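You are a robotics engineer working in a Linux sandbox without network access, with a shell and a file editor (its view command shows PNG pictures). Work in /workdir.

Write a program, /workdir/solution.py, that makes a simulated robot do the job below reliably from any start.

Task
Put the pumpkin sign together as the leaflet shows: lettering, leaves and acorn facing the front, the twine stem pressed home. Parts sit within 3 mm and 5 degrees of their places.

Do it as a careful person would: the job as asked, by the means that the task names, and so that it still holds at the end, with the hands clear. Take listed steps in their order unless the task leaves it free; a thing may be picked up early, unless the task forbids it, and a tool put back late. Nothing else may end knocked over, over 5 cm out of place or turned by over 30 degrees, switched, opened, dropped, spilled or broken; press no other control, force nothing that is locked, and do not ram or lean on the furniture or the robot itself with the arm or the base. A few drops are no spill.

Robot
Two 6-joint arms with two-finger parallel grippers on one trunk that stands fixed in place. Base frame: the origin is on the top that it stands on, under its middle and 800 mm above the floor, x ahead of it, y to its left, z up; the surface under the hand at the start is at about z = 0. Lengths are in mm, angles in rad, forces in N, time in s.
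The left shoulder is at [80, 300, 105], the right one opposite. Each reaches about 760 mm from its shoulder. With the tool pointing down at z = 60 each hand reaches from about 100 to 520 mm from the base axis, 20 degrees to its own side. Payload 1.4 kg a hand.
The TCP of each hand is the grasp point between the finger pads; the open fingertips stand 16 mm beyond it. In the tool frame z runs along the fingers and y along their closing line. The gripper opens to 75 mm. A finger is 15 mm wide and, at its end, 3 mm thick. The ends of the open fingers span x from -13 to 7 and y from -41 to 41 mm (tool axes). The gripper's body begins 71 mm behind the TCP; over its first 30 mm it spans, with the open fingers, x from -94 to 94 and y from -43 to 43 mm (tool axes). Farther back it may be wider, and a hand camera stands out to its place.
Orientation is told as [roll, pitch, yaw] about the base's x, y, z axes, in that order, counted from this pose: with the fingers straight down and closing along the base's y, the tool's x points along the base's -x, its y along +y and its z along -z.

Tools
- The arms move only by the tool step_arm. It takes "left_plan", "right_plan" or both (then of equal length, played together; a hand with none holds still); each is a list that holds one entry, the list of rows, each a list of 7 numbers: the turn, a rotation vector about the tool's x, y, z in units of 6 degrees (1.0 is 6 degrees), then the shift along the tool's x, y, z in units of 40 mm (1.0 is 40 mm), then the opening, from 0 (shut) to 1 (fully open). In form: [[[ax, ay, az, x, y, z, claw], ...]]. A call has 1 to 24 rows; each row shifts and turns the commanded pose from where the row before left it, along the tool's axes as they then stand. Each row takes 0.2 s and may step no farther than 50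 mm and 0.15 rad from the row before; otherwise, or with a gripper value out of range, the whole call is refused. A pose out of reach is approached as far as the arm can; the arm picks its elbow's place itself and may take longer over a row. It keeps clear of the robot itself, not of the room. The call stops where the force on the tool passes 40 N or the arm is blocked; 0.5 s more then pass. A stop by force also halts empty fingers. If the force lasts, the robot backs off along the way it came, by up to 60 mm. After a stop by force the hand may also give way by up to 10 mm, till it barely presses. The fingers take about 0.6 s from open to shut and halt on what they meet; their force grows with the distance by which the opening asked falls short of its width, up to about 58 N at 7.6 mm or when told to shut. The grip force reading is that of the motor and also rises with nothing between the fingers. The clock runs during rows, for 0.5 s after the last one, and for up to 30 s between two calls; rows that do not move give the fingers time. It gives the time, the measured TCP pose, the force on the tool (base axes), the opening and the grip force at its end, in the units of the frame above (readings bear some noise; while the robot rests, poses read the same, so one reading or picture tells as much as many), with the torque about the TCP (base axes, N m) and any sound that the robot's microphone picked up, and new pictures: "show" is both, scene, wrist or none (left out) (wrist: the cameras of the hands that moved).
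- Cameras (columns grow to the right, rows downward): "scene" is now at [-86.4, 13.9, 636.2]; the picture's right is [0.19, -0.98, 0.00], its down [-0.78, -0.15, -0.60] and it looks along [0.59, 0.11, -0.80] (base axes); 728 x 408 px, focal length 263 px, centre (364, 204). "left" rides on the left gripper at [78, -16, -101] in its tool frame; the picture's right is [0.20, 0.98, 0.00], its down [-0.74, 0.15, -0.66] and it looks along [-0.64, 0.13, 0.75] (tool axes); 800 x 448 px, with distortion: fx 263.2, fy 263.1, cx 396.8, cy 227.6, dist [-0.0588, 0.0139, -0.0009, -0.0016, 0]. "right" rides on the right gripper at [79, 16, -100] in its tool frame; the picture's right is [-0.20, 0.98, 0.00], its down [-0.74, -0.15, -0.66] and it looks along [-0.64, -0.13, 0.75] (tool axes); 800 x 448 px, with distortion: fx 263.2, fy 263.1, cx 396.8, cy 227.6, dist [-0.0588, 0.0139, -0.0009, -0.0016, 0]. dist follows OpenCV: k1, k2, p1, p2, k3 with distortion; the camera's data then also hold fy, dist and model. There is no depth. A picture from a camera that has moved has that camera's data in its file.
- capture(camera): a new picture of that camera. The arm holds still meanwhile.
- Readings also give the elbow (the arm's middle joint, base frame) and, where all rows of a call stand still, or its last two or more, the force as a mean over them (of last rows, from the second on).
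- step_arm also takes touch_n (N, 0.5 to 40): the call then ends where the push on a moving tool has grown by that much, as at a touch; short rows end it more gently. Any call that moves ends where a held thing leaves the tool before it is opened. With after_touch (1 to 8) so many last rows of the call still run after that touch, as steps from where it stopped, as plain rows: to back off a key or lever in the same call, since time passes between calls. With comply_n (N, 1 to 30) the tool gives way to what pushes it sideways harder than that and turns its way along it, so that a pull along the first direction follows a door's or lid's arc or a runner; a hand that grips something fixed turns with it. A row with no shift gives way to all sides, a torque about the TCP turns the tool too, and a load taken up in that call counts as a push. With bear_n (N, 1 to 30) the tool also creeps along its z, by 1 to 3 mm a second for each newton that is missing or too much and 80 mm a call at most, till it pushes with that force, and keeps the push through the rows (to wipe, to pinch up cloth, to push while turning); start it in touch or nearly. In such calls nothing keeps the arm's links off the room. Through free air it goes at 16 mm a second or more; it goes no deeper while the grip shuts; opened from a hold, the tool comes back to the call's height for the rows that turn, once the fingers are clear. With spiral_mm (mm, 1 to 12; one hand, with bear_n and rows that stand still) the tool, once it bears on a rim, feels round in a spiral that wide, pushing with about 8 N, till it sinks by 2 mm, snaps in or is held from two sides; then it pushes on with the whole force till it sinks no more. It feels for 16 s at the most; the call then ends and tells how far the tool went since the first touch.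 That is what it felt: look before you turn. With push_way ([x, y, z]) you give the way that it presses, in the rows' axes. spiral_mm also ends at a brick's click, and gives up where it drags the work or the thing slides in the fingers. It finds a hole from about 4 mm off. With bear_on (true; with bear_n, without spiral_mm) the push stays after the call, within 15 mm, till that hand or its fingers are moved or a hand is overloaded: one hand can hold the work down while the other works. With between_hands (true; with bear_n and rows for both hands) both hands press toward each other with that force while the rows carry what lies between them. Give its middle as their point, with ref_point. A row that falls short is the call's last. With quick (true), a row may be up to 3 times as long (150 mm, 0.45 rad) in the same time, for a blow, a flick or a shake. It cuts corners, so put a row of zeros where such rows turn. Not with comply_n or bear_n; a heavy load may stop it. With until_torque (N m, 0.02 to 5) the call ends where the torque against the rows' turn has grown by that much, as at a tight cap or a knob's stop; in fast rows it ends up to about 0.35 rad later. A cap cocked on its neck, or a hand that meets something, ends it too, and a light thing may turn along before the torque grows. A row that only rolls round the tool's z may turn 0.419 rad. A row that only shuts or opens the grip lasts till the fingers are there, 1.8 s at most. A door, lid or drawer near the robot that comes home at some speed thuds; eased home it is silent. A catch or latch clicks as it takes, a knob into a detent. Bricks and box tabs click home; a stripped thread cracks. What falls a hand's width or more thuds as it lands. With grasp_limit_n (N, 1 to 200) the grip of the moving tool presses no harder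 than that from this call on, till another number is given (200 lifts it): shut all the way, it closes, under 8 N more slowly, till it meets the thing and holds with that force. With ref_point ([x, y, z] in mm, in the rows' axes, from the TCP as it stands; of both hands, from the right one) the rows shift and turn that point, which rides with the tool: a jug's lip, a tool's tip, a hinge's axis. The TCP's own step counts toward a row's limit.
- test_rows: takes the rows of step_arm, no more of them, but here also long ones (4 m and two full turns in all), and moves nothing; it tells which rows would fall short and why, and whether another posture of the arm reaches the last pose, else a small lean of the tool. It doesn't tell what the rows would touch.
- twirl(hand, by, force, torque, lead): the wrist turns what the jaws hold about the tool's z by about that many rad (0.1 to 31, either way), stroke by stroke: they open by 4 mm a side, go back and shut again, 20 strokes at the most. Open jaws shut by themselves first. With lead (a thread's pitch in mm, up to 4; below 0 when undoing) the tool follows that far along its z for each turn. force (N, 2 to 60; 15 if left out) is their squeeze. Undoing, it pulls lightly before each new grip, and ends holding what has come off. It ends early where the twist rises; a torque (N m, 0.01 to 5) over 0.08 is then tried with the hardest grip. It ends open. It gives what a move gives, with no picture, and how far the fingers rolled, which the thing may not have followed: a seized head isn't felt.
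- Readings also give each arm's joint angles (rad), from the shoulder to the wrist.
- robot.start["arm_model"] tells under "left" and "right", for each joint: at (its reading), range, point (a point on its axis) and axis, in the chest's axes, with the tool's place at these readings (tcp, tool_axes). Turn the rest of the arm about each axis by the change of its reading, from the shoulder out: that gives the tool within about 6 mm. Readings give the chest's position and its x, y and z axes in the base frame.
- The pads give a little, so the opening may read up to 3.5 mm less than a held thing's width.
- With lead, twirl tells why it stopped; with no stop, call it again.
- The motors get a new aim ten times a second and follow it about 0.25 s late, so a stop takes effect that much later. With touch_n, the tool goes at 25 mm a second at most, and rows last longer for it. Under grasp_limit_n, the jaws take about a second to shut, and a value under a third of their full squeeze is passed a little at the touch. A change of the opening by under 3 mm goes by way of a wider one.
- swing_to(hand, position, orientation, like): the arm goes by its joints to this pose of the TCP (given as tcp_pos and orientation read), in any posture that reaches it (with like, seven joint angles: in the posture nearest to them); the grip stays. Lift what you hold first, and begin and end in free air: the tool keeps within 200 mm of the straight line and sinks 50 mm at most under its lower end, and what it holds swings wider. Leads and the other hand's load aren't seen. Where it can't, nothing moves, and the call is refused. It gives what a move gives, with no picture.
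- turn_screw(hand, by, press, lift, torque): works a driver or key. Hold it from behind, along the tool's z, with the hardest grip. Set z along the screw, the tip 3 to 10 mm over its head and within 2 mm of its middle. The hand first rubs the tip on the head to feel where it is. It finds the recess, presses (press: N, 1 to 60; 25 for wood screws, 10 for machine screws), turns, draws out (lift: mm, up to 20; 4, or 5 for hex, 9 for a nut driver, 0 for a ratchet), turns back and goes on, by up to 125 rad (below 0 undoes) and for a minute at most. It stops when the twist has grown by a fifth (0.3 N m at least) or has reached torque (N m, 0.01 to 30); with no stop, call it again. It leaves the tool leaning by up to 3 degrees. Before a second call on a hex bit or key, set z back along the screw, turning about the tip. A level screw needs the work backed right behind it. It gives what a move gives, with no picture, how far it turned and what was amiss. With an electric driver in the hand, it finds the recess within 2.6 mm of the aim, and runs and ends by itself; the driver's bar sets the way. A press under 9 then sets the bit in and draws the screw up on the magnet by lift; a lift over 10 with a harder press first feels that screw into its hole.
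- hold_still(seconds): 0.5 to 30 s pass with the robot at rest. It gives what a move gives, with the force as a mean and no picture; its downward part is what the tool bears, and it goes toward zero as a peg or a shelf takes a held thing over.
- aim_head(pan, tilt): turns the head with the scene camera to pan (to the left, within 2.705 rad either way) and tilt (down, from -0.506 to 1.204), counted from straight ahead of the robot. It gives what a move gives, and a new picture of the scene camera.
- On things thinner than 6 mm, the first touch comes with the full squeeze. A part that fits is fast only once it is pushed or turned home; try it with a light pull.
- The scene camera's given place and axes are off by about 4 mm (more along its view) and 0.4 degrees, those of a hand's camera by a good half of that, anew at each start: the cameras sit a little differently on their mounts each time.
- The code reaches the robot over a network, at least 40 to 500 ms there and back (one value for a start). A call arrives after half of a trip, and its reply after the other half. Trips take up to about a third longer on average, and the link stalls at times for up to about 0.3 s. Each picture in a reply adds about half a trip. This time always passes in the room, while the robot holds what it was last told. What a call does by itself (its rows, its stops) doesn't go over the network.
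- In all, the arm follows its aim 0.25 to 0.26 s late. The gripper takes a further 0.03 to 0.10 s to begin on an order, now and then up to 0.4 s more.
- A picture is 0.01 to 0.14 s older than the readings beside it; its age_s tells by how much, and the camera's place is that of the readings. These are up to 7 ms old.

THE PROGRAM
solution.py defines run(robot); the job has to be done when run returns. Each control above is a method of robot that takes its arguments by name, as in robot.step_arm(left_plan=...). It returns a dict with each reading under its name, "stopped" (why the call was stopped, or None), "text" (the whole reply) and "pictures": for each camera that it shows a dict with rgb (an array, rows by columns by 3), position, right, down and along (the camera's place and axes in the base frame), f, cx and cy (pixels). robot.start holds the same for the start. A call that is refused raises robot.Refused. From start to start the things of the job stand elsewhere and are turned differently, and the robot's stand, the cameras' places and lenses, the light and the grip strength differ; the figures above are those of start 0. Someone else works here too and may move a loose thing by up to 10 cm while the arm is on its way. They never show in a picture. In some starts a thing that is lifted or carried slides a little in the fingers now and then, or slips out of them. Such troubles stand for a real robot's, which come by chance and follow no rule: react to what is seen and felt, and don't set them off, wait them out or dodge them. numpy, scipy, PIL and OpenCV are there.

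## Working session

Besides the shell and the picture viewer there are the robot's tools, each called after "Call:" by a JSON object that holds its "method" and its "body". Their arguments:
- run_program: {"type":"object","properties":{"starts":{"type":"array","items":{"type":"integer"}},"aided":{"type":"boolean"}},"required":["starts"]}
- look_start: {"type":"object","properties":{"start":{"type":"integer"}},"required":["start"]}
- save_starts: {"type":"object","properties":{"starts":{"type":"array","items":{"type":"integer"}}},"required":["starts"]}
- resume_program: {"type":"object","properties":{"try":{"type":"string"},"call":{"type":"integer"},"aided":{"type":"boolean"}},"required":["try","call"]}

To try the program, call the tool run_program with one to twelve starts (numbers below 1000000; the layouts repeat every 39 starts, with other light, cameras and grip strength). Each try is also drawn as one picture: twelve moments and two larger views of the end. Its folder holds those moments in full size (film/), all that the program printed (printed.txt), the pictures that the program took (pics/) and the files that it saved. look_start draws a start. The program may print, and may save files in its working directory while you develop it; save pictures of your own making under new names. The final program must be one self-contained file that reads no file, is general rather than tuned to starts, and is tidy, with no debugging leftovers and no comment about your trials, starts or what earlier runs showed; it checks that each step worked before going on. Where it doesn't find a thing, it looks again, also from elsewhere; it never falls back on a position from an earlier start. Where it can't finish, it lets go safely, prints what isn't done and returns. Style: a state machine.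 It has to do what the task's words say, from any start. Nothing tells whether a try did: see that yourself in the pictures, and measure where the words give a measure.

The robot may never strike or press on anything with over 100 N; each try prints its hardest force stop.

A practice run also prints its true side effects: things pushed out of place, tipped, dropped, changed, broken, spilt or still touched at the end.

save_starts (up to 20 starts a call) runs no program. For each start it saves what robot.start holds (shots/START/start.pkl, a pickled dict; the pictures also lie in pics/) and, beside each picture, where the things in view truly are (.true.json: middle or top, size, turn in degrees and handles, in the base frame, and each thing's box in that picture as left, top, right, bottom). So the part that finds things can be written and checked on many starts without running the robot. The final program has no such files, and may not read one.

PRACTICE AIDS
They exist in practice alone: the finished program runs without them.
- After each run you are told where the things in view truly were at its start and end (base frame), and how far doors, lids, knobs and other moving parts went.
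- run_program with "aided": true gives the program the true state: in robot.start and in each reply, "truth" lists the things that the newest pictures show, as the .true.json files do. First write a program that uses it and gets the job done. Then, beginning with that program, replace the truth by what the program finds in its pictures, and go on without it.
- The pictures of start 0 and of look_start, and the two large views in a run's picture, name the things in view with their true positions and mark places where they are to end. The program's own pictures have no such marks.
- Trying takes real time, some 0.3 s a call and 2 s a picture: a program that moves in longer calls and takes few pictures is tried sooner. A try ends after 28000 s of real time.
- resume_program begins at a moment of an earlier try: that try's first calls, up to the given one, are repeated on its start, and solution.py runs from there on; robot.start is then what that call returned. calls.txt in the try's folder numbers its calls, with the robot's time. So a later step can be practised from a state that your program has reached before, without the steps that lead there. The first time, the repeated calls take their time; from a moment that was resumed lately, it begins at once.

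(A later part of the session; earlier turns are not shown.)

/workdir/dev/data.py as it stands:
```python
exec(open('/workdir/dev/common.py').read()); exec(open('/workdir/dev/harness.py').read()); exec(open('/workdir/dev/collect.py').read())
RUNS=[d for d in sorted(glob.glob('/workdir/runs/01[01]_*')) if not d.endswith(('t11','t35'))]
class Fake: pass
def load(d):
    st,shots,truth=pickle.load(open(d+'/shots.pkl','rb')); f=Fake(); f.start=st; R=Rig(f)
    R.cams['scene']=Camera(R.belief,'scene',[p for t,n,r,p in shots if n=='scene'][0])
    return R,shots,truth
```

```bash
cd /workdir && cat src/40*.py src/50*.py
```

```text
# ---------------------------------------------------------------- what is known, and how well

def sigmas(shifts, turns):
    """The covariance of a step with these deviations (one number, or one for each axis)."""
    return np.diag(np.r_[shifts * np.ones(3), turns * np.ones(3)] ** 2)


def sigmas_about(pivot, shifts, turns):
    """The same for a step along and about the axes of pivot, a pose in the body's frame."""
    return adjoint(pivot) @ sigmas(shifts, turns) @ adjoint(pivot).T


class Belief:
    """A Kalman filter over joint offsets, camera mounts and the things' poses, six unknowns each."""

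    def __init__(self):
        self.cov = np.zeros((0, 0))
        self.owners = []

    def reserve(self, cov, correct):
        """Adds six unknowns; correct(step) applies what is learnt about them."""
        self.cov = block_diag(self.cov, cov)
        self.owners.append(correct)
        return slice(len(self.cov) - 6, len(self.cov))

    def rows(self, slot=slice(0, 0)):
        H = np.zeros((6, len(self.cov)))
        H[:, slot] = np.eye(6)[:, :slot.stop - slot.start]
        return H

    def spread(self, H):
        return H @ self.cov @ H.T

    def redefine(self, slot, H, noise):
        """The unknowns in slot become H times all the unknowns, plus noise."""
        F = np.eye(len(self.cov))
        F[slot] = H
        self.cov = F @ self.cov @ F.T
        self.cov[slot, slot] += noise

    def learn(self, H, information, pull):
        """Takes in a measurement of H times the unknowns; pull is information times its value."""
        shared = self.cov @ H.T
        gain = shared @ np.linalg.inv(np.eye(6) + information @ H @ shared)
        for correct, step in zip(self.owners, (gain @ pull).reshape(-1, 6)):
            correct(step)
        self.cov = self.cov - gain @ information @ shared.T
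        self.cov = (self.cov + self.cov.T) / 2


class Body:
    """Something with an uncertain pose, fixed to a parent or, without one, to the table."""

    def __init__(self, belief, parent, local, cov):
        self.belief, self.parent, self.local = belief, parent, local
        self.slot = belief.reserve(cov, self.correct)

    def correct(self, step):
        self.local = self.local @ nudge(step)

    def pose(self):
        return self.parent.pose() @ self.local if self.parent else self.local

    def sway(self):
        """How the pose, in its own axes, depends on the unknowns."""
        own = self.belief.rows(self.slot)
        return own + adjoint(inv(self.local)) @ self.parent.sway() if self.parent else own

    def seen_from(self, other):
        """The pose relative to another body, and how it depends on the unknowns."""
        if other is None:
            return self.pose(), self.sway()
        T = inv(other.pose()) @ self.pose()
        return T, self.sway() - adjoint(inv(T)) @ other.sway()

    def fix_to(self, parent, cov):
        """From now on it rides with parent; cov is how much it may have moved in the change."""
        self.local, H = self.seen_from(parent)
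        self.parent = parent
        self.belief.redefine(self.slot, H, cov)

    def loosen(self, cov):
        self.fix_to(self.parent, cov)

    def restart(self, T, cov, host=None):
        """Forgets the past: it stands at T, in the frame of its host if it has one."""
        self.parent, self.local = host, T
        self.belief.redefine(self.slot, self.belief.rows(), cov)

    def assume(self, T, cov, host=None):
        """Takes in that it stands at T, in the host's frame if there is one."""
        now, H = self.seen_from(host)
        information = np.linalg.inv(cov)
        self.belief.learn(H, information, information @ step_between(now, T))


class Thing(Body):
    """A thing of the job. Its play is how far it may shift unseen where it now is."""

    def __init__(self, belief, name, shape):
        super().__init__(belief, None, np.eye(4), sigmas(1, 0.01))
        self.name, self.shape, self.known, self.play = name, shape, False, sigmas(1, 0.01)
        self.flops = []

    def reverse(self):
        """Swaps the names of the two ends of a thing that looks the same either way round."""
        self.local = self.local @ turned(2, math.pi)
        self.belief.redefine(self.slot, adjoint(turned(2, math.pi)) @ self.belief.rows(self.slot), 0)

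    def middle(self):
        return carry(self.pose(), self.shape.middle)


# ---------------------------------------------------------------- seeing

CONTRAST = np.array([[0.577, 0.577, 0.577], [1.4, -1.4, 0], [0.8, 0.8, -1.6]], np.float32)

# Redness and blueness against the table's, how far they may stray, and the range of brightness.
TINTS = {GREY: (-0.28, 0.235, 0.055, -0.9, 0.75), TAN: (-0.17, 0.015, 0.05, -1.0, 1.3),
         BROWN: (-0.03, 0.04, 0.05, -1.3, -0.15), TWINE: (-0.085, -0.105, 0.045, -0.8, 0.7),
         BLUE: (-0.61, 0.56, 0.15, -1.9, 0.5), CREAM: (-0.28, 0.185, 0.045, -0.3, 1.6),
         PAPER: (-0.295, 0.26, 0.05, 0.4, 1.6)}


class Camera(Body):
    """A camera on an arm, or on the head."""

    def __init__(self, belief, name, picture, arm=None):
        axes = Rotation.from_matrix(np.c_[picture["right"], picture["down"], picture["along"]])
        T = frame(axes.as_matrix(), picture["position"])
        if arm:
            super().__init__(belief, arm, inv(arm.reading) @ T, sigmas(2.2, 0.003))
        else:
            super().__init__(belief, None, T, sigmas(4, 0.007))
        self.name, self.wood, self.woods = name, np.array([0.45, -0.35, 4.3]), []
        self.focal = np.array([picture["f"], picture.get("fy", picture["f"])])
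        self.centre = np.array([picture["cx"], picture["cy"]])
        self.size = np.array(picture["rgb"].shape[1::-1])
        self.distortion = picture.get("dist", (0, 0, 0, 0, 0))

    def project(self, points):
        """Pixels of points in the camera's frame."""
        k1, k2, p1, p2, k3 = self.distortion
        depth = np.maximum(points[..., 2], 1)
        x, y = np.clip(points[..., 0] / depth, -4, 4), np.clip(points[..., 1] / depth, -4, 4)
        r = x * x + y * y
        scale = 1 + r * (k1 + r * (k2 + r * k3)) + 2 * p1 * y + 2 * p2 * x
        return np.stack([x * scale + p2 * r, y * scale + p1 * r], -1) * self.focal + self.centre

    def shows(self, points, border=6):
        pixels = self.project(points)
        return (points[..., 2] > 25) & np.all((pixels > border) & (pixels < self.size - border), -1)

    def note_wood(self, shades):
        """Keeps the table's colour up to date; all other colours are judged against it."""
        x, y = grid(np.arange(100, 600, 6), np.arange(-650, 650, 6))
        points = carry(inv(self.pose()), np.c_[x, y, 0 * x])
        pixels = self.project(points[self.shows(points)]).astype(int)
        found = shades[pixels[:, 1], pixels[:, 0]]
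        self.woods.append(found[(found[:, 0] - found[:, 1] > 0.5) & (found[:, 0] > 0.25) & (found[:, 2] > 3.4)])
        if sum(map(len, self.woods)) > 50:
            self.wood = np.median(np.concatenate(self.woods), 0)


def shades_of(rgb):
    """Redness, blueness and brightness, on a log scale."""
    red, green, blue = np.moveaxis(np.log(rgb + 2), -1, 0)
    return np.stack([red - green, blue - green, green], -1)


def blurred(image, sigma):
    return cv2.GaussianBlur(image, (0, 0), sigma)


def sample(image, pixels):
    pixels = pixels.astype(np.float32)
    return cv2.remap(image, pixels[..., 0], pixels[..., 1], cv2.INTER_LINEAR)


class Sighting(NamedTuple):
    """A fitted pose; support is the share of its edges that the picture shows where they belong."""
    pose: np.ndarray
    information: np.ndarray
    pull: np.ndarray
    support: float
    rating: float
    length: float
    share: float

    def quality(self):
        return self.support + self.rating / self.length

    def plausible(self):
        return self.support > 0.62 or (self.support > 0.5 and self.quality() > 0.7)

    def convincing(self):
        return self.share > 0.4 and self.support > 0.65 and self.quality() > 0.88


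NOT_IN_SIGHT = Sighting(np.eye(4), np.zeros((6, 6)), np.zeros(6), 0.0, 0.0, 1.0, 0.0)


class Marks:
    """Points on a mesh's visible edges, with their outward normals in the picture."""

    def __init__(self, view, mesh, T, spacing):
        camera = view.camera
        places, ways, faces, outline = mesh.edges(inv(T)[:3, 3], spacing / camera.focal[0])
        points, corners = carry(T, places), carry(T, mesh.corners)
        own = ~hidden(points, corners)
        keep = own & camera.shows(points)
        keep[keep] = ~view.blocked(points[keep])
        self.share = keep.sum() / max(own.sum(), 1)
        places, ways, faces, outline, points = (a[keep] for a in (places, ways, faces, outline, points))
        pixels = camera.project(points)
        normals = unit(camera.project(carry(T, places + 0.1 * ways)) - pixels)[:, ::-1] * (1, -1)
        inward = camera.project(corners[faces].mean(1)) - pixels
        normals *= np.where(np.sum(normals * inward, 1) > 0, -1, 1)[:, None]
        beside = points + np.c_[normals, 0 * faces] * points[:, 2:] * 1.5 / camera.focal[0]
        free = outline & ~hidden(beside * 3, corners)
        keep = free | ~np.isin(mesh.materials[faces], (CREAM, BLUE, DARK))
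        self.places, self.normals, self.free = places[keep], normals[keep], free[keep]
        self.materials, self.spacing = mesh.materials[faces][keep], spacing

    def slopes(self, camera, T):
        """How far each point moves along its normal, in pixels, for a step of the pose."""
        steps = np.diag([0.01] * 3 + [1e-4] * 3)
        moved = camera.project(carry(T @ nudge(steps), self.places)) - camera.project(carry(T, self.places))
        return np.sum(moved * self.normals, -1).T / steps.diagonal()


class View:
    """A picture, valid until the robot moves. Poses are in the camera's frame."""

    def __init__(self, camera, picture, room):
        rgb = picture["rgb"].astype(np.float32)
        self.camera, self.room, self.random = camera, room, room.random
        self.image = blurred(rgb, 0.6) @ CONTRAST.T
        shades = shades_of(blurred(rgb, 0.8))
        camera.note_wood(shades)
        red, blue, bright = np.moveaxis(shades - camera.wood.astype(np.float32), -1, 0)
        tints = np.zeros((DARK + 1,) + red.shape, np.float32)
        for material, (redness, blueness, stray, dimmest, brightest) in TINTS.items():
            beyond = np.maximum(np.maximum(dimmest - bright, bright - brightest), 0) / 0.25
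            tints[material] = np.exp(-(((red - redness) ** 2 + (blue - blueness) ** 2) / stray ** 2 + beyond ** 2) / 2)
        self.tints, self.levels = tints, {}
        self.meshes, self.balls = [], np.zeros((0, 4))
        self.seen, self.missed = {}, set()

    def level(self, blur):
        """Edge directions (as doubled angles) and colour classes at one degree of blur."""
        if blur not in self.levels:
            image = blurred(self.image, blur * 0.8)
            slope = (cv2.Sobel(image, -1, 1, 0) + 1j * cv2.Sobel(image, -1, 0, 1)) * (0.5 + blur) / 8
            faint = 3 + 0.035 * image[..., 0]
            edges = np.sum(slope ** 2, -1) / (np.sum(np.abs(slope) ** 2, -1) + faint ** 2)
            edges[[0, -1]] = edges[:, [0, -1]] = 0
            self.levels[blur] = edges, np.array([blurred(tint, blur * 0.7) for tint in self.tints])
        return self.levels[blur]

    def attend(self, subject):
        """Notes what may stand in front of the subject: the other things and the arms."""
        back, balls = inv(self.camera.pose()), []
        self.meshes = [(thing.shape, back @ thing.pose()) for thing in self.room.things.values()
                       if thing.known and thing is not subject]
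        for arm in self.room.arms:
            T = back @ arm.pose()
            self.meshes.append((PALM, T))
            if arm is not subject:
                self.meshes += [(FINGERS[side], T @ shift(y=side * arm.width / 2)) for side in FINGERS]
            centres, radii = arm.balls(arm.joints(), arm.width)
            big = radii > 22
            balls.append(np.c_[carry(back, centres[big]), radii[big]])
        balls = np.concatenate(balls)
        self.balls = balls[np.linalg.norm(balls[:, :3], axis=1) > balls[:, 3] + 5]

    def blocked(self, points):
        ranges, rays = np.linalg.norm(points, axis=1), unit(points)
        along = rays @ self.balls[:, :3].T
        near = np.sum(self.balls[:, :3] ** 2, 1) - along ** 2 < self.balls[:, 3] ** 2
        covered = (near & (along > 0) & (along < ranges[:, None])).any(1)
        for mesh, T in self.meshes:
            middle = carry(T, mesh.middle)
            reach = np.clip(rays @ middle, 0, ranges)
            near = ~covered & (np.linalg.norm(rays * reach[:, None] - middle, axis=1) < mesh.radius)
            if near.any():
                covered[near] = hidden(points[near], carry(T, mesh.corners))
        return covered

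    def rate(self, marks, poses, blur):
        """How well the picture bears out the marks at each pose, as a length of edge in pixels."""
        edges, tints = self.level(blur)
        pixels = self.camera.project(carry(poses, marks.places)) + 0.5

        def cells(offset):
            columns, rows = np.moveaxis((pixels + offset * marks.normals).astype(int), -1, 0)
            return np.clip(rows, 0, edges.shape[0] - 1), np.clip(columns, 0, edges.shape[1] - 1)

        edge = np.maximum((edges[cells(0)] * (marks.normals @ (1, -1j)) ** 2).real, 0)
        inside, outside = (tints[(marks.materials, *cells(side * (blur + 1)))] for side in (-1, 1))
        coloured = marks.free & (marks.materials < BROWN)
        worth = np.where(coloured, edge * (0.3 + 0.4 * inside) + 0.7 * inside - 0.5 * outside - 0.35, 0.7 * edge - 0.3)
        return worth.sum(-1) * marks.spacing

    def search(self, mesh, T, cov, count=300, blurs=(4, 4, 4, 2, 2, 1)):
        """The best pose near T that a shrinking cloud of guesses finds, and its rating."""
        marks = Marks(self, mesh, T, max(2.0, 0.07 * self.camera.focal[0] * mesh.radius / np.linalg.norm(T[:3, 3])))
        if len(marks.places) < 8:
            return T, -math.inf
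        slopes, prior = marks.slopes(self.camera, T), np.linalg.inv(cov)
        grip, best = slopes.T @ slopes / len(slopes), np.zeros((1, 6))
        for turn, blur in enumerate(blurs):
            spread = np.linalg.inv(prior + grip / (0.55 * blur) ** 2) if turn else cov * 1.5
            steps = self.random.normal(size=(count * (1 if turn else 3), 6)) @ np.linalg.cholesky(spread).T
            steps = np.r_[best, steps + best[self.random.integers(len(best), size=len(steps))]]
            rating = self.rate(marks, T @ nudge(steps), blur)
            rating -= np.sum(steps @ prior * steps, 1) * 0.003 * len(slopes) * marks.spacing
            best = steps[np.argsort(-rating)[:count // 25 + 1]]
        return T @ nudge(best[0]), rating.max()

    def offsets(self, marks, T, reach):
        """For each mark, how far along its normal the likeliest edge lies, and how clear that is."""
        steps = np.arange(-reach - 1, reach + 1.01, 0.5)
        line = self.camera.project(carry(T, marks.places))[:, None] + steps[:, None] * marks.normals[:, None]
        aside = marks.normals[:, None, ::-1] * (1, -1)
        profile = sum(sample(self.image, line + k * aside) for k in (-1, 0, 1)) / 3
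        slope = np.linalg.norm(profile[:, 2:] - profile[:, :-2], axis=2)
        before, peak, after, steps = slope[:, :-2], slope[:, 1:-1], slope[:, 2:], steps[2:-2]
        clear = peak / (2.5 + 0.02 * profile[:, 2:-2, 0])
        score = np.where((peak >= after) & (peak > before), np.sqrt(clear), 0) * np.exp(-(steps / reach) ** 2)
        for material in set(marks.materials[marks.free]) & set(TINTS):
            some = marks.free & (marks.materials == material)
            inside, outside = (sample(self.tints[material], line[some, 2:-2] + side * marks.normals[some, None])
                               for side in (-2, 2))
            score[some] *= 1 + 0.7 * (inside - outside)
        pick = np.arange(len(score)), score.argmax(1)
        bend = np.minimum(before[pick] - 2 * peak[pick] + after[pick], -1e-6)
        offsets = steps[pick[1]] + np.clip(0.25 * (before[pick] - after[pick]) / bend, -0.25, 0.25)
        return offsets, np.clip((clear[pick] - 0.7) / 1.5, 0, 1) * (score[pick] > 0)

    def fit(self, mesh, guess, T, cov, reaches=(4, 3, 3, 2, 2)):
        """Pulls the mesh from guess onto the picture's edges, held back by the prior (T, cov)."""
        prior = np.linalg.inv(cov)
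        for reach in reaches:
            marks = Marks(self, mesh, guess, 2.0 if mesh.radius * 4 < np.linalg.norm(guess[:3, 3]) else 3.0)
            if len(marks.places) < 12:
                return NOT_IN_SIGHT
            offsets, clear = self.offsets(marks, guess, reach)
            slopes = np.c_[marks.slopes(self.camera, guess), marks.free]
            behind, step = step_between(guess, T), np.zeros(7)
            for _ in range(3):
                misses = offsets - slopes @ step
                weights = clear / (1 + (misses / (0.3 * reach)) ** 2) * marks.spacing / 2.5
                information = (slopes.T * weights) @ slopes + np.diag([0] * 6 + [12])
                pull = (slopes.T * weights) @ offsets
                step = np.linalg.solve(information + block_diag(prior, 0), pull + np.r_[prior @ behind, 0])
            guess = guess @ nudge(step[:6])
        swell = information[:6, 6] / information[6, 6]
        information, pull = information[:6, :6] - np.outer(swell, information[6, :6]), pull[:6] - swell * pull[6]
        support = np.mean((np.abs(offsets - slopes @ step) < 0.9) * np.minimum(2 * clear, 1))
        return Sighting(guess, information, pull - information @ step[:6], support,
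                        float(self.rate(marks, guess, 1)), len(marks.places) * marks.spacing, marks.share)

    def sight(self, body, mesh, play=0.0, guess=None):
        """Fits the mesh near where the body is expected."""
        T, H = body.seen_from(self.camera)
        cov = body.belief.spread(H) + sigmas(0.1, 0.001) + play
        return self.fit(mesh, self.search(mesh, T, cov)[0] if guess is None else guess, T, cov)

    def learn(self, body, sighting):
        T, H = body.seen_from(self.camera)
        flaws = sigmas(3, 0.015) if body.name == "leaflet" else sigmas(0.12, 0.002)
        soften = np.linalg.inv(np.eye(6) + sighting.information @ flaws)
        pull = sighting.pull + sighting.information @ step_between(T, sighting.pose)
        body.belief.learn(H, soften @ sighting.information, soften @ pull)
        self.seen[body] = sighting
        self.missed.discard(body)

    def check_fingers(self):
        """Learns from the empty fingers how the camera sits on its hand."""
        arm = self.camera.parent
        self.attend(arm)
        sighting = self.sight(arm, finger_pair(arm.width))
        if sighting.plausible():
            self.learn(arm, sighting)

    def follow(self, thing, play, rival=0.0, margin=0.0):
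        """Learns from a thing that is where it was, or has shifted within play. Tells whether it is missed.

        A shift must fit better than staying put, by margin, and better than the quality rival.
        """
        self.attend(thing)
        marks = Marks(self, thing.shape, thing.seen_from(self.camera)[0], 4)
        if marks.share < 0.2 or len(marks.places) < 18:
            return False
        still, shifted = self.sight(thing, thing.shape), self.sight(thing, thing.shape, play)
        better = shifted.rating > still.rating + 0.05 * still.length + 8 or not still.plausible()
        if better and shifted.convincing() and shifted.quality() > max(rival, margin and still.quality() + margin):
            thing.loosen(play)
            self.learn(thing, shifted)
        elif still.plausible():
            self.learn(thing, still)
        elif marks.share > 0.5 and rival < 0.88:
            self.missed.add(thing)
        return thing in self.missed

    def lettered(self, board):
        """Whether the board's face that the camera sees bears the light lettering."""
        T = board.seen_from(self.camera)[0]
        x, z = grid(np.arange(-70, 71, 2), np.arange(60, 125, 2))
        points = carry(T, np.c_[x, 0 * x + 9 * np.sign(inv(T)[1, 3]), z])
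        self.attend(board)
        points = points[self.camera.shows(points) & ~self.blocked(points)]
        if len(points) < 0.7 * len(x):
            return None
        light = sample(self.image[..., 0], self.camera.project(points)[None])
        return bool(np.mean(light > 1.45 * np.percentile(light, 30)) > 0.04)

    def spots(self, thing, count):
        """Points on the rays where the thing's colour gathers, the likeliest first."""
        habit, cell = HABITS[thing.name], 4
        x, y = np.meshgrid(np.arange(40, 720, cell), np.arange(-700, 700, cell), indexing="ij")
        places = np.stack([x, y, 0 * x + max(habit.anchor[2], 25)], -1)
        points = carry(inv(self.camera.pose()), places)
        tint = sample(self.level(1)[1][habit.material], self.camera.project(points)) * self.camera.shows(points, 1)
        self.attend(thing)
        tint[tint > 0.1] *= ~self.blocked(points[tint > 0.1])
        response = blurred(tint, 0.3 * habit.size / cell) - blurred(tint, 0.9 * habit.size / cell)
        window = np.ones((int(0.3 * habit.size / cell) * 2 + 1,) * 2)
        peaks = (response == cv2.dilate(response, window)) & (response > 0.04)
        peaks[peaks] = box_gaps(places[peaks], *self.room.bounds()) > -20
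        return places[peaks][np.argsort(-response[peaks])[:count]]

    def guesses(self, thing, spots, finalists=14):
        """Tries the thing at the spots in all its stances. Gives (sighting, pose, covariance), best first."""
        habit, here = HABITS[thing.name], self.camera.pose()
        self.attend(thing)
        doubt, eye, seeds = thing.belief.spread(self.camera.sway()), here[:3, 3], []
        for spot, level, T in itertools.product(spots, self.room.levels(thing), habit.stances):
            anchor = carry(T, habit.anchor)
            place = eye + (spot - eye) * (anchor[2] + level - eye[2]) / (spot[2] - eye[2])
            T = frame(p=place - anchor) @ T
            if not self.room.bears(thing, T, level):
                continue
            own, common = habit.looseness(T, 0.15 * habit.size, 0.2), adjoint(inv(T) @ here)
            cov = own + common @ doubt @ common.T
            seeds.append((self.search(habit.mesh, inv(here) @ T, cov, 40, (4,))[1], T, own, cov))
        found = []
        for _, T, own, cov in sorted(seeds, key=lambda seed: -seed[0])[:finalists]:
            start = inv(here) @ T
            sighting = self.fit(habit.mesh, self.search(habit.mesh, start, cov)[0], start, cov)
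            if sighting is not NOT_IN_SIGHT:
                found.append((sighting, T, own))
        return sorted(found, key=lambda guess: -guess[0].rating)

    def discover(self, thing, spots):
        """Looks for the thing at the spots, whichever way it lies. Tells whether it is there."""
        habit = HABITS[thing.name]
        for sighting, stance, cov in self.guesses(thing, spots)[:1]:
            log("   discover", thing.name, sighting.support, sighting.rating / sighting.length, sighting.share, carry(self.camera.pose() @ sighting.pose, habit.anchor), (self.camera.pose() @ sighting.pose)[2, :3])
            if sighting.convincing():
                thing.restart(nearest_stance(stance, self.camera.pose() @ sighting.pose, habit.anchor), cov)
                thing.known, thing.play = True, habit.looseness(thing.pose(), 6, 0.12)
                again = self.sight(thing, habit.mesh, guess=sighting.pose)
                self.learn(thing, again if again.plausible() else sighting)
                return True
        return False


def nearest_stance(stance, T, anchor):
    """The stance, slid and turned on the table to where T is."""
    turn = T[:3, :3] @ stance[:3, :3].T
    stance = turned(2, math.atan2(turn[1, 0] - turn[0, 1], turn[0, 0] + turn[1, 1])) @ stance
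    return frame(p=(carry(T, anchor) - carry(stance, anchor)) * (1, 1, 0)) @ stance
```

```bash
cd /workdir && cat src/20*.py src/30*.py; cat dev/replay.py dev/show.py dev/calls.py dev/r3.py dev/ed.py
```

```text
# ---------------------------------------------------------------- meshes

class Mesh:
    """A surface made of lofts: (material, rings), each ring a closed row of points."""

    def __init__(self, *lofts):
        self.lofts, corners, materials = lofts, [], []
        for material, rings in lofts:
            rings = np.asarray(rings, float)
            a, d = rings[:-1], rings[1:]
            b, c = np.roll(a, -1, 1), np.roll(d, -1, 1)
            triangles = np.r_[np.stack([a, b, c], 2), np.stack([a, c, d], 2)].reshape(-1, 3, 3)
            corners.append(triangles)
            materials.append(np.full(len(triangles), material))
        corners, materials = np.concatenate(corners), np.concatenate(materials)
        normals = np.cross(corners[:, 1] - corners[:, 0], corners[:, 2] - corners[:, 0])
        real = np.linalg.norm(normals, axis=1) > 1e-6
        self.corners, self.materials, self.normals = corners[real], materials[real], unit(normals[real])
        self.points, index = np.unique(self.corners.reshape(-1, 3).round(4) + 0.0, axis=0, return_inverse=True)
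        sides = {}
        for face, (i, j, k) in enumerate(index.reshape(-1, 3)):
            for a, b in ((i, j), (j, k), (k, i)):
                sides.setdefault((min(a, b), max(a, b)), []).append(face)
        self.ends = self.points[np.array(list(sides))]
        self.faces = np.array([(faces[0], faces[-1]) for faces in sides.values()])
        self.middle = (self.points.min(0) + self.points.max(0)) / 2
        self.radius = np.linalg.norm(self.points - self.middle, axis=1).max()

    def edges(self, eye, spacing):
        """Points on the outline and creases as seen from eye, about spacing (rad) apart.

        Gives their places, their directions, their faces and which lie on the outline.
        """
        facing = np.sum(self.normals * (eye - self.corners[:, 0]), 1) > 0
        first, second = self.faces.T
        outline = (facing[first] != facing[second]) | (first == second)
        sharp = np.sum(self.normals[first] * self.normals[second], 1) < 0.6
        drawn = np.nonzero(outline | (sharp & facing[first]))[0]
        a, b = self.ends[drawn, 0], self.ends[drawn, 1]
        span = angle_between(a - eye, b - eye) + 1e-9
        total = np.cumsum(span)
        marks = np.arange(min(spacing, total[-1]) / 2, total[-1], spacing)
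        k = np.searchsorted(total, marks)
        places = b[k] + (a - b)[k] * ((total[k] - marks) / span[k])[:, None]
        face = np.where(facing[first], first, second)[drawn[k]]
        return places, unit(b - a)[k], face, outline[drawn[k]]


def hidden(points, corners, margin=0.6):
    """Which points lie behind a triangle; all in a camera's frame."""
    if not len(points) or not len(corners):
        return np.zeros(len(points), bool)
    a, b, c = corners[:, 0], corners[:, 1], corners[:, 2]
    dual = np.stack([np.cross(b, c), np.cross(c, a), np.cross(a, b)])
    dual /= (np.sum(dual[0] * a, 1) + 1e-9)[:, None]
    weights = (points - margin * unit(points)).astype(np.float32) @ dual.transpose(0, 2, 1).astype(np.float32)
    return ((weights.min(0) > 0) & (weights.sum(0) > 1)).any(1)


def rounded(length, width, radius, z):
    """A ring: a rectangle with rounded corners, at height z."""
    turn = np.add.outer(np.arange(4), np.linspace(0, 1, 4)).ravel() * math.pi / 2
    signs = np.repeat([[1, 1], [-1, 1], [-1, -1], [1, -1]], 4, 0)
    flat = signs * (np.array([length, width]) / 2 - radius) + radius * np.c_[np.cos(turn), np.sin(turn)]
    return np.c_[flat, np.full(16, z)]


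def lathe(profile, place=(0, 0, 0), sides=18):
    """Rings of a body of revolution about z, from (radius, height) pairs."""
    turn = np.arange(sides) * 2 * math.pi / sides
    return np.array([np.c_[r * np.cos(turn), r * np.sin(turn), np.full(sides, z)] for r, z in profile]) + place


def capped(*rings):
    """The rings with both ends closed."""
    return [0 * rings[0] + rings[0].mean(0), *rings, 0 * rings[-1] + rings[-1].mean(0)]


def slab(length, width, radius, height):
    return capped(rounded(length, width, radius, 0), rounded(length, width, radius, height))


# ---------------------------------------------------------------- the kit and the gripper

GREY, TAN, TWINE, BLUE, CREAM, PAPER, BROWN, PLAIN, DARK = range(9)
PEG = 18.0
TAB = 20.0
FOOT_TOP, REST_TOP, TRAY_TOP = 32.0, 27.0, 25.0
STEM_TOP = 46.0
HOLES = {"stem": (0.0, 0.0, 152.0), "acorn spray": (-46.0, 0.0, 160.0), "leaf spray": (46.0, 0.0, 160.0)}
LEAFLET_LEAN = 0.535
TRIMMINGS = "leaf spray", "acorn spray", "stem"
WEIGHTS = {"foot": 9.5, "board": 2.5, "stem": 0.2, "acorn spray": 0.1, "leaf spray": 0.1}


class Shape(Mesh):
    """A mesh with boxes (lowest and highest corner) that stand in for it as an obstacle."""

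    def __init__(self, boxes, *lofts):
        super().__init__(*lofts)
        low, high = np.array(boxes, float).transpose(1, 0, 2)
        self.boxes, self.halves = frame(p=(low + high) / 2), (high - low) / 2
        share = np.linspace(0, 1, 12)[:, None, None]
        dots = (self.ends[:, 0] * share + self.ends[:, 1] * (1 - share)).reshape(-1, 3)
        dots = dots[np.argsort(-np.linalg.norm(dots - self.middle, axis=1))]
        self.dots = dots[np.unique(np.floor(dots * 4 / self.radius), axis=0, return_index=True)[1]]


def block(material, length, width, radius, height):
    box = (-length / 2, -width / 2, 0), (length / 2, width / 2, height)
    return Shape([box], (material, slab(length, width, radius, height)))


def foot_shape():
    rings = slab(169.7, 77.7, 5.4, FOOT_TOP)[:-1]
    rings += [rounded(82, 19.1, 0, FOOT_TOP), rounded(82, 19.1, 0, 10), rounded(0, 0, 0, 10)]
    walls = [((-85, -39, 0), (85, -9.5, FOOT_TOP)), ((-85, 9.5, 0), (85, 39, FOOT_TOP)), ((-41, -10, 0), (41, 10, 10)),
             ((-85, -10, 0), (-41, 10, FOOT_TOP)), ((41, -10, 0), (85, 10, FOOT_TOP))]
    return Shape(walls, (GREY, rings))


def board_shape():
    """The pumpkin, lettered towards -y, with its origin under the tab."""
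    half = np.array([(40, 0), (40, TAB), (69.5, TAB), (81.2, 28.7), (91, 42.2), (97.6, 56.2), (101.7, 71.3),
                     (103.2, 87.4), (102.2, 101.7), (99, 116.3), (93.3, 130.2), (84.6, 143.5), (72.9, 154.3),
                     (62, 160), (28.7, 160), (22.8, 157.3), (14.9, 152)])
    x, z = np.r_[half, half[::-1] * [-1, 1]].T
    back, front = np.c_[x, 0 * x + 9, z], np.c_[x, 0 * x - 9, z]
    boxes = [((-62, -9, TAB), (62, 9, 160)), ((-88, -9, TAB), (88, 9, 150)), ((-103, -9, 35), (103, 9, 130))]
    holes = [(PLAIN, lathe([(3.57, 0.1), (0, 0.1)], place, 12)) for place in HOLES.values()]
    return Shape(boxes, (BROWN, capped(back, front)), *holes)


def peg():
    return PLAIN, lathe([(0, -PEG), (2, -PEG), (3, 1 - PEG), (3, 0)], sides=12)


def stem_shape():
    """The twine stem, with its origin where the peg begins."""
    body = lathe([(0, 0), (11.6, 0), (8.65, STEM_TOP), (0, STEM_TOP)])
    return Shape([((-11, -11, 0), (11, 11, STEM_TOP))], (TWINE, body), peg())


def spray_shape(material, side):
    """Three maple leaves that fan out to one side of a collar; the cream ones bear an acorn."""
    half = np.array([(0, -3, 39.1), (4.7, -2, 31.3), (7, -1.4, 25.7), (12.2, -2.2, 26.6), (8.7, -0.4, 9.6),
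                     (23, -3.1, 18.1), (21.7, -3, 10.1), (28.2, -4.6, 11.6), (20.6, -2.2, 0.2),
                     (23.4, -3.1, -2.5), (12.8, -0.7, -8.1), (15.2, -1.5, -13.3), (0, 0.5, -11.8)])
    rim = np.r_[half, half[-2:0:-1] * [-1, 1, 1]] @ spin(0, -0.026).T
    lofts = [peg(), (TWINE, lathe([(0, 0), (7.55, 0), (7.55, 14), (0, 14)], sides=14))]
    for angle, scale, stalk, depth in (0.087, 1, 18.1, -1.3), (0.505, 0.96, 18.4, 0.95), (0.939, 0.924, 19, 3.45):
        leaf = (np.array([0 * rim, rim * scale]) + (0, depth, stalk)) @ spin(1, angle).T
        lofts.append((material, (leaf + (0, 0, 14)) * (side, 1, 1)))
    boxes = [((-2.7, -2.7, -PEG), (2.7, 2.7, 0)), ((-6.8, -6.8, 0), (6.8, 6.8, 14)),
             ((9.5 * side - 34.5, -6, 18), (9.5 * side + 34.5, 4, 68)), ((26 * side - 13, 0, 8), (26 * side + 13, 3, 18))]
    if material == CREAM:
        nut = [(0, 13.7), (4, 17.2), (7.9, 21.4), (9.3, 31.4), (10.5, 33.8), (9.4, 39.5), (0, 39.6)]
        lofts.append((PLAIN, lathe(nut, (-2.8, -12.1, 0), 12)))
        boxes.append(((-12, -22, 16), (7, 0, 39)))
    return Shape(boxes, *lofts)


def leaflet_shape():
    """The leaflet's sheet in its own plane, with the stand behind it."""
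    rim = np.array([(-210, 0, 0), (210, 0, 0), (210, 0, 303), (-210, 0, 303)], float)
    return Shape([((-210, 0, -30), (210, 166, 303))], (PAPER, [0 * rim + rim.mean(0), rim]))


def finger_shape(side):
    """One finger in the tool's axes, with its pad at y = 0."""
    cuts = [(-62, -97, 2.3, 25), (-54, -97, 2, 24.7), (-30, -45, 2, 14.4), (-11.6, -25.3, 0, 7.2),
            (0, -17.5, 0, 5.1), (12, -7, 0, 3), (15.5, -3.5, 0, 2.4)]
    rings = np.array([[(7.3, inner, z), (7.3, outer, z), (back, min(outer, inner + 12), z), (back, inner, z)]
                      for z, back, inner, outer in cuts])
    return Mesh((DARK, capped(*rings[:, ::side] * (1, side, 1))))


def finger_pair(width):
    return Mesh(*((DARK, np.array(FINGERS[side].lofts[0][1]) + side * width / 2 * Y) for side in FINGERS))


FOOT, BOARD, STEM, LEAFLET = foot_shape(), board_shape(), stem_shape(), leaflet_shape()
ACORN_SPRAY, LEAF_SPRAY = spray_shape(CREAM, -1), spray_shape(BLUE, 1)
REST, TRAY = block(TAN, 220, 120, 7.5, REST_TOP), block(TAN, 170, 190, 7.6, TRAY_TOP)
LADEN_REST = Mesh(*REST.lofts, (BROWN, np.array(BOARD.lofts[0][1]) + (REST_TOP - TAB) * Z))
FINGERS = {side: finger_shape(side) for side in (1, -1)}
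PALM = Mesh((DARK, np.array(slab(110, 92, 0, 38)) + (-45, 0, -90)))

# Balls (x, y, z, radius) that cover a finger, and the rest of the hand.
FINGER_BALLS = np.array([(5, 1.3, 13.5, 2.3), (-2, 1.3, 13.5, 2.3), (4, 2, 6, 3), (-9, 2, 6, 3), (4, 3, -3, 4),
                         (-16, 3, -3, 4), (2, 4, -14, 6), (-23, 4, -14, 6), (0, 7, -28, 9), (-18, 7, -28, 9),
                         (-36, 7, -28, 9), (-3, 13, -50, 14), (-30, 13, -50, 14), (-58, 11, -48, 14),
                         (-86, 12, -56, 14)])
HAND_BALLS = np.array([(x, y, -74, 21) for x in (-10, -45, -82) for y in (-27, 0, 27)]
                      + [(-44, 0, -105, 36), (-44, 0, -135, 36), (10, 0, -108, 14), (45, 0, -108, 18)], float)


class Habit(NamedTuple):
    """How a thing shows from afar (colour, its middle and size) and the ways that it may lie on a surface."""
    mesh: Mesh
    material: int
    anchor: tuple
    size: float
    stances: np.ndarray
    rise: float = 0.3
    tilt: float = 0.002

    def looseness(self, T, slide, turn):
        """The covariance of a pose T that is free to slide and turn on the table."""
        level = frame(T[:3, :3].T, self.anchor)
        rise, tilt = (min(self.rise, 0.5), min(self.tilt, 0.04)) if T[2, 2] > 0.99 else (self.rise, self.tilt)
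        return sigmas_about(level, (slide, slide, rise), (tilt, tilt, turn))


def all_round(poses, yaws=np.arange(12) * math.pi / 6):
    return np.array([turned(2, yaw) @ T for T in poses for yaw in yaws])


def tumbled(shape, count=40):
    """The shape resting on the table in all manner of tilts."""
    k = np.arange(count) + 0.5
    poses = turned(0, np.arccos(1 - 2 * k / count)) @ turned(2, k * 2.39996)
    return [shift(z=-carry(T, shape.points)[:, 2].min()) @ T for T in poses]


def resting(up, height):
    """The pose in which a thing's own direction up points upwards."""
    return shift(z=height) @ frame(rot(unit(np.cross(up, Z)) * angle_between(up, Z)))


def spray_stances(shape, *usual):
    fine = np.arange(24) * math.pi / 12
    return np.r_[all_round(tumbled(shape)), all_round([np.eye(4), *usual], fine)]


HALF_TURN = np.arange(9) * math.pi / 9
HABITS = {
    "leaflet": Habit(LEAFLET, PAPER, (0, 0, 150), 300,
                     all_round([shift(z=3) @ turned(0, -LEAFLET_LEAN)], (-1.8, -1.57, -1.3)), 4, 0.015),
    "tray": Habit(TRAY, TAN, (0, 0, 20), 150, all_round([np.eye(4)], HALF_TURN - math.pi)),
    "rest": Habit(LADEN_REST, TAN, (0, -25, 20), 130, all_round([np.eye(4)], HALF_TURN - math.pi)),
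    "foot": Habit(FOOT, GREY, (0, 0, 25), 100, all_round([np.eye(4)], HALF_TURN - math.pi)),
    "board": Habit(BOARD, BROWN, (0, 0, 90), 150,
                   all_round([shift(z=14) @ turned(0, side * math.pi / 2) for side in (1, -1)]), 10, 0.12),
    "stem": Habit(STEM, TWINE, (0, 0, 22), 30, np.r_[
        all_round([shift(z=11.6) @ turned(0, 1.635)]), [np.eye(4), shift(z=PEG), shift(z=STEM_TOP) @ turned(0, math.pi)]],
        2, 0.05),
    "acorn spray": Habit(ACORN_SPRAY, CREAM, (-9, 0, 42), 50, spray_stances(
        ACORN_SPRAY, resting((-0.64, 0.71, 0.3), 9), resting((0.34, 0.85, 0.41), 11), resting((0, -1, -0.16), 9.7)),
        5, 0.2),
    "leaf spray": Habit(LEAF_SPRAY, BLUE, (9, 0, 42), 50, spray_stances(LEAF_SPRAY), 5, 0.2),
}
exec(open('/workdir/dev/common.py').read())
import re
def log(*a): os.environ.get("V") and print(*a)
def checkpoint(*a): pass
class Fake:
    Refused=Exception
    def __init__(s,start): s.start=start
_C={}
def looks(run):
    d=glob.glob('/workdir/runs/%s*'%run); assert len(d)==1,d
    if d[0] not in _C:
        _C.clear(); s,L,c=pickle.load(open(d[0]+'/looks.pkl','rb'))
        if s is None: s=pickle.load(open(sorted(glob.glob('/workdir/runs/*_start%s/looks.pkl'%re.search(r'start(\d+)',d[0])[1]),key=lambda f:(pickle.load(open(f,'rb'))[0] is None,f))[0],'rb'))[0]
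        _C[d[0]]=s,L,c
    return _C[d[0]]
def restore(run,n,state=None):
    start,L,calls=looks(run); s=L[n]; job=Job(Fake(start)); B=job.eyes.belief
    pic=dict(s['pic'],rgb=cv2.imdecode(s['jpg'],1)); st=L[state] if state is not None else s
    while len(B.cov)<len(s['cov']): job.eyes.head=Camera(B,'scene',pic if s['cam']=='scene' else start['pictures']['scene'])
    B.cov=s['cov'].astype(float); B.cov+=np.eye(len(B.cov))*1e-9
    for a,(an,of,sn,w) in zip(job.arms,s['arms']): a.angles,a.offsets,a.stance,a.width=an,of,sn,w
    by={a.name:a for a in job.arms}|job.things
    for k,(kn,p,loc,play) in st['things'].items():
        t=job.things[k]; t.known,t.parent,t.local,t.play=kn,by.get(p),loc,play
        if isinstance(t.parent,Arm): t.parent.load=t
    cam=job.eyes.head if s['cam']=='scene' else job.eyes.hands[by[s['cam']]]
    cam.local=s['camlocal']; view=View(cam,pic,job.room); cam.wood=s['wood']; cam.note_wood=lambda x:None; view=View(cam,pic,job.room)
    return job,view,pic['rgb']
import io,zlib
def ck(run,call):
    f=glob.glob('/workdir/runs/%s*/ck%d_*.bin'%(run,call))[0]
    u=pickle.Unpickler(io.BytesIO(zlib.decompress(open(f,'rb').read()))); u.persistent_load=lambda k:None if k=='robot' else globals()[k]
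    return u.load()[0]
exec(open('/workdir/dev/replay.py').read())
run=sys.argv[1]; ims=[]
for a in sys.argv[2:]:
    n,*rest=a.split(':'); job,view,rgb=restore(run,int(n))
    if rest:
        t=[t for k,t in job.things.items() if k.startswith(rest[0])][0]; z=float(rest[1]) if len(rest)>1 else 3
        im=draw(view,rgb,job.things.values(),z,carry(t.pose(),t.shape.middle*(t.name!='stem')*(len(rest)<3)),(800,448))
    else: im=cv2.resize(draw(view,rgb,job.things.values(),2),(800,448),interpolation=cv2.INTER_AREA)
    cv2.putText(im,a,(5,20),0,.6,(255,255,0),2); ims.append(im)
save(grid_(ims,2))
exec(open('/workdir/dev/replay.py').read())
start,L,calls=looks(sys.argv[1]); a,b=int(sys.argv[2]),int(sys.argv[3])
aim={h:read_T(start,h) for h in('left','right')}
for n,name,k,r in calls:
    for h in aim:
        if h+'_plan' in k:
            for row in k[h+'_plan'][0]: aim[h]=aim[h]@nudge(np.r_[np.array(row[3:6])*40,np.array(row[:3])*math.radians(6)])
            if a<=n<=b:
                T=read_T(r,h); print(n,h[0],len(k[h+'_plan'][0]),'t%.1f'%r['t'],'pos',T[:3,3].round(1),'lag',(T-aim[h])[:3,3].round(1),np.degrees(T[:3,:3]@step_between(aim[h],T)[3:]).round(1),'F',r[h+'_wrist_force'],'w',r[h+'_width'],r['stopped'] or '')
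exec(open('/workdir/dev/replay.py').read()); exec(open('/workdir/dev/harness.py').read()); exec(open('/workdir/dev/data.py').read()); exec(open('/workdir/dev/lay.py').read())
job=Job(type("F",(),dict(start=pickle.load(open('/workdir/shots/0/start.pkl','rb'))))); R=job.room; TH=R.things
for a in job.arms: a.angles=STOWED*(a.side,1,1,1,1,1)
ST={73:resting((-0.64, 0.71, 0.3), 9),66:resting((0.34, 0.85, 0.41), 11),99:resting((0, -1, -0.16), 9.7)}; ST[63]=ST[66]; ST[37]=ST[73]
def setup(n):
    T=layout(n); P=truth_poses(T.values())
    if 'rest' not in P: P['rest']=upright(*P['board'][:2,3],0,yaw_of(P['board']))
    if 'tray' not in P: P['tray']=P['leaf spray']@shift(10,60,0); P['tray'][2,3]=0
    P.setdefault('leaflet',upright(P['tray'][0,3]+235-96,(P['rest'][1,3]+P['tray'][1,3])/2+15,3,-1.57)@turned(0,-LEAFLET_LEAN))
    P['board']=P['rest']@shift(z=7); P['leaf spray']=P['tray']@shift(-10,-60,25)
    for k,S in(('acorn spray',None),('twine stem',shift(z=11.6)@turned(0,1.635))):
        t=T[k]
        if t['tilt']<10: continue
        S=ST[t['tilt']] if S is None else S; S=turned(2,math.radians(t['yaw'])-yaw_of(S))@S; sh=TH[NAMES[k]].shape
        P[NAMES[k]]=frame(p=(np.array(t['centre'])-carry(S,sh.middle))*(1,1,0))@S
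    for k,t in TH.items(): t.restart(P[k],sigmas(1,.01)); t.known=True
    return P
if __name__=='__main__':
  for n in map(int,sys.argv[1:]):
    P=setup(n)
    if not P: continue
    t0=time.time(); S=[]
    for x,y in itertools.product(range(130,400,10),range(-50,51,10)):
        F=upright(x,y,0,-math.pi/2); d=carry(F,FOOT.dots); g=box_gaps(d,*R.boxes((TH['foot'],TH['acorn spray'],TH['stem']))).min(); S.append((min(g,25)-abs(x-240)/20-abs(y)/8,g,x,y,F))
    _,g,x,y,F=max(S,key=lambda s:s[0]); row='%d %d,%d g%.0f'%(n,x,y,g); B=F@shift(z=12)
    def G(name): return {'foot':[F,F@turned(2,math.pi)],'board':[B]}.get(name) or [B@shift(*HOLES[name])@turned(2,a) for a in(np.arange(12)*math.pi/6 if name=='stem' else [0])]
    def det(name,then,beat=.6):
        t=TH[name]; T=t.pose(); PL=Planner(R,t,G(name))
        d=(then or PL).detour(PL.picking(T),T@turned(2,np.radians([s*a for a in(30,50,70,90) for s in(1,-1)])) if T[2,2]>.99 else R.parkings(t,[T],F),beat)
        if d: t.restart(d[2],sigmas(1,.01))
        return ' D%s(%d %d %d)'%(d[0].name[0],*d[2][:2,3],np.degrees(rotvec(d[2][:3,:3]@T[:3,:3].T)[2])) if d else ' D-'
    for name in('acorn spray','stem'):
        t=TH[name]; PL=Planner(R,t,G(name),{TH['foot']:F,TH['board']:B}); pk=PL.best_pick(t.pose(),1.2)
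        if not pk or box_gaps(carry(t.pose(),t.shape.dots),F@FOOT.boxes,FOOT.halves).min()<12: row+=' | early '+name[:2]+det(name,PL)
    for k,name in enumerate(('foot','board','stem','acorn spray','leaf spray')):
        t=TH[name]; PL=Planner(R,t,G(name)); pk=PL.best_pick(t.pose()); row+=' | %s'%name[:2]; T=t.pose()
        if (not pk or pk[0]<1.5) and name in TRIMMINGS:
            row+=' (%.1f)'%(pk[0] if pk else 0)+det(name,None,pk[0]+.3 if pk else .6); pk=PL.best_pick(t.pose())
        if pk:
            m,arm,g=pk; row+=' %s%.1f'%(arm.name[0],m)+('' if PL.placing(arm,[g]).max()>1 else '>')
        else: row+=' NONE'
        t.restart(G(name)[0],sigmas(1,.01))
    print(row,'%.0fs'%(time.time()-t0),flush=True)
def sub(f,a,b,n=1):
    import glob
    f=glob.glob('/workdir/src/%s*'%f)[0] if f[0].isdigit() else f
    s=open(f).read(); assert s.count(a)>=1,(f,a); assert n==0 or s.count(a)==1,('many',f,a); open(f,'w').write(s.replace(a,b))
```

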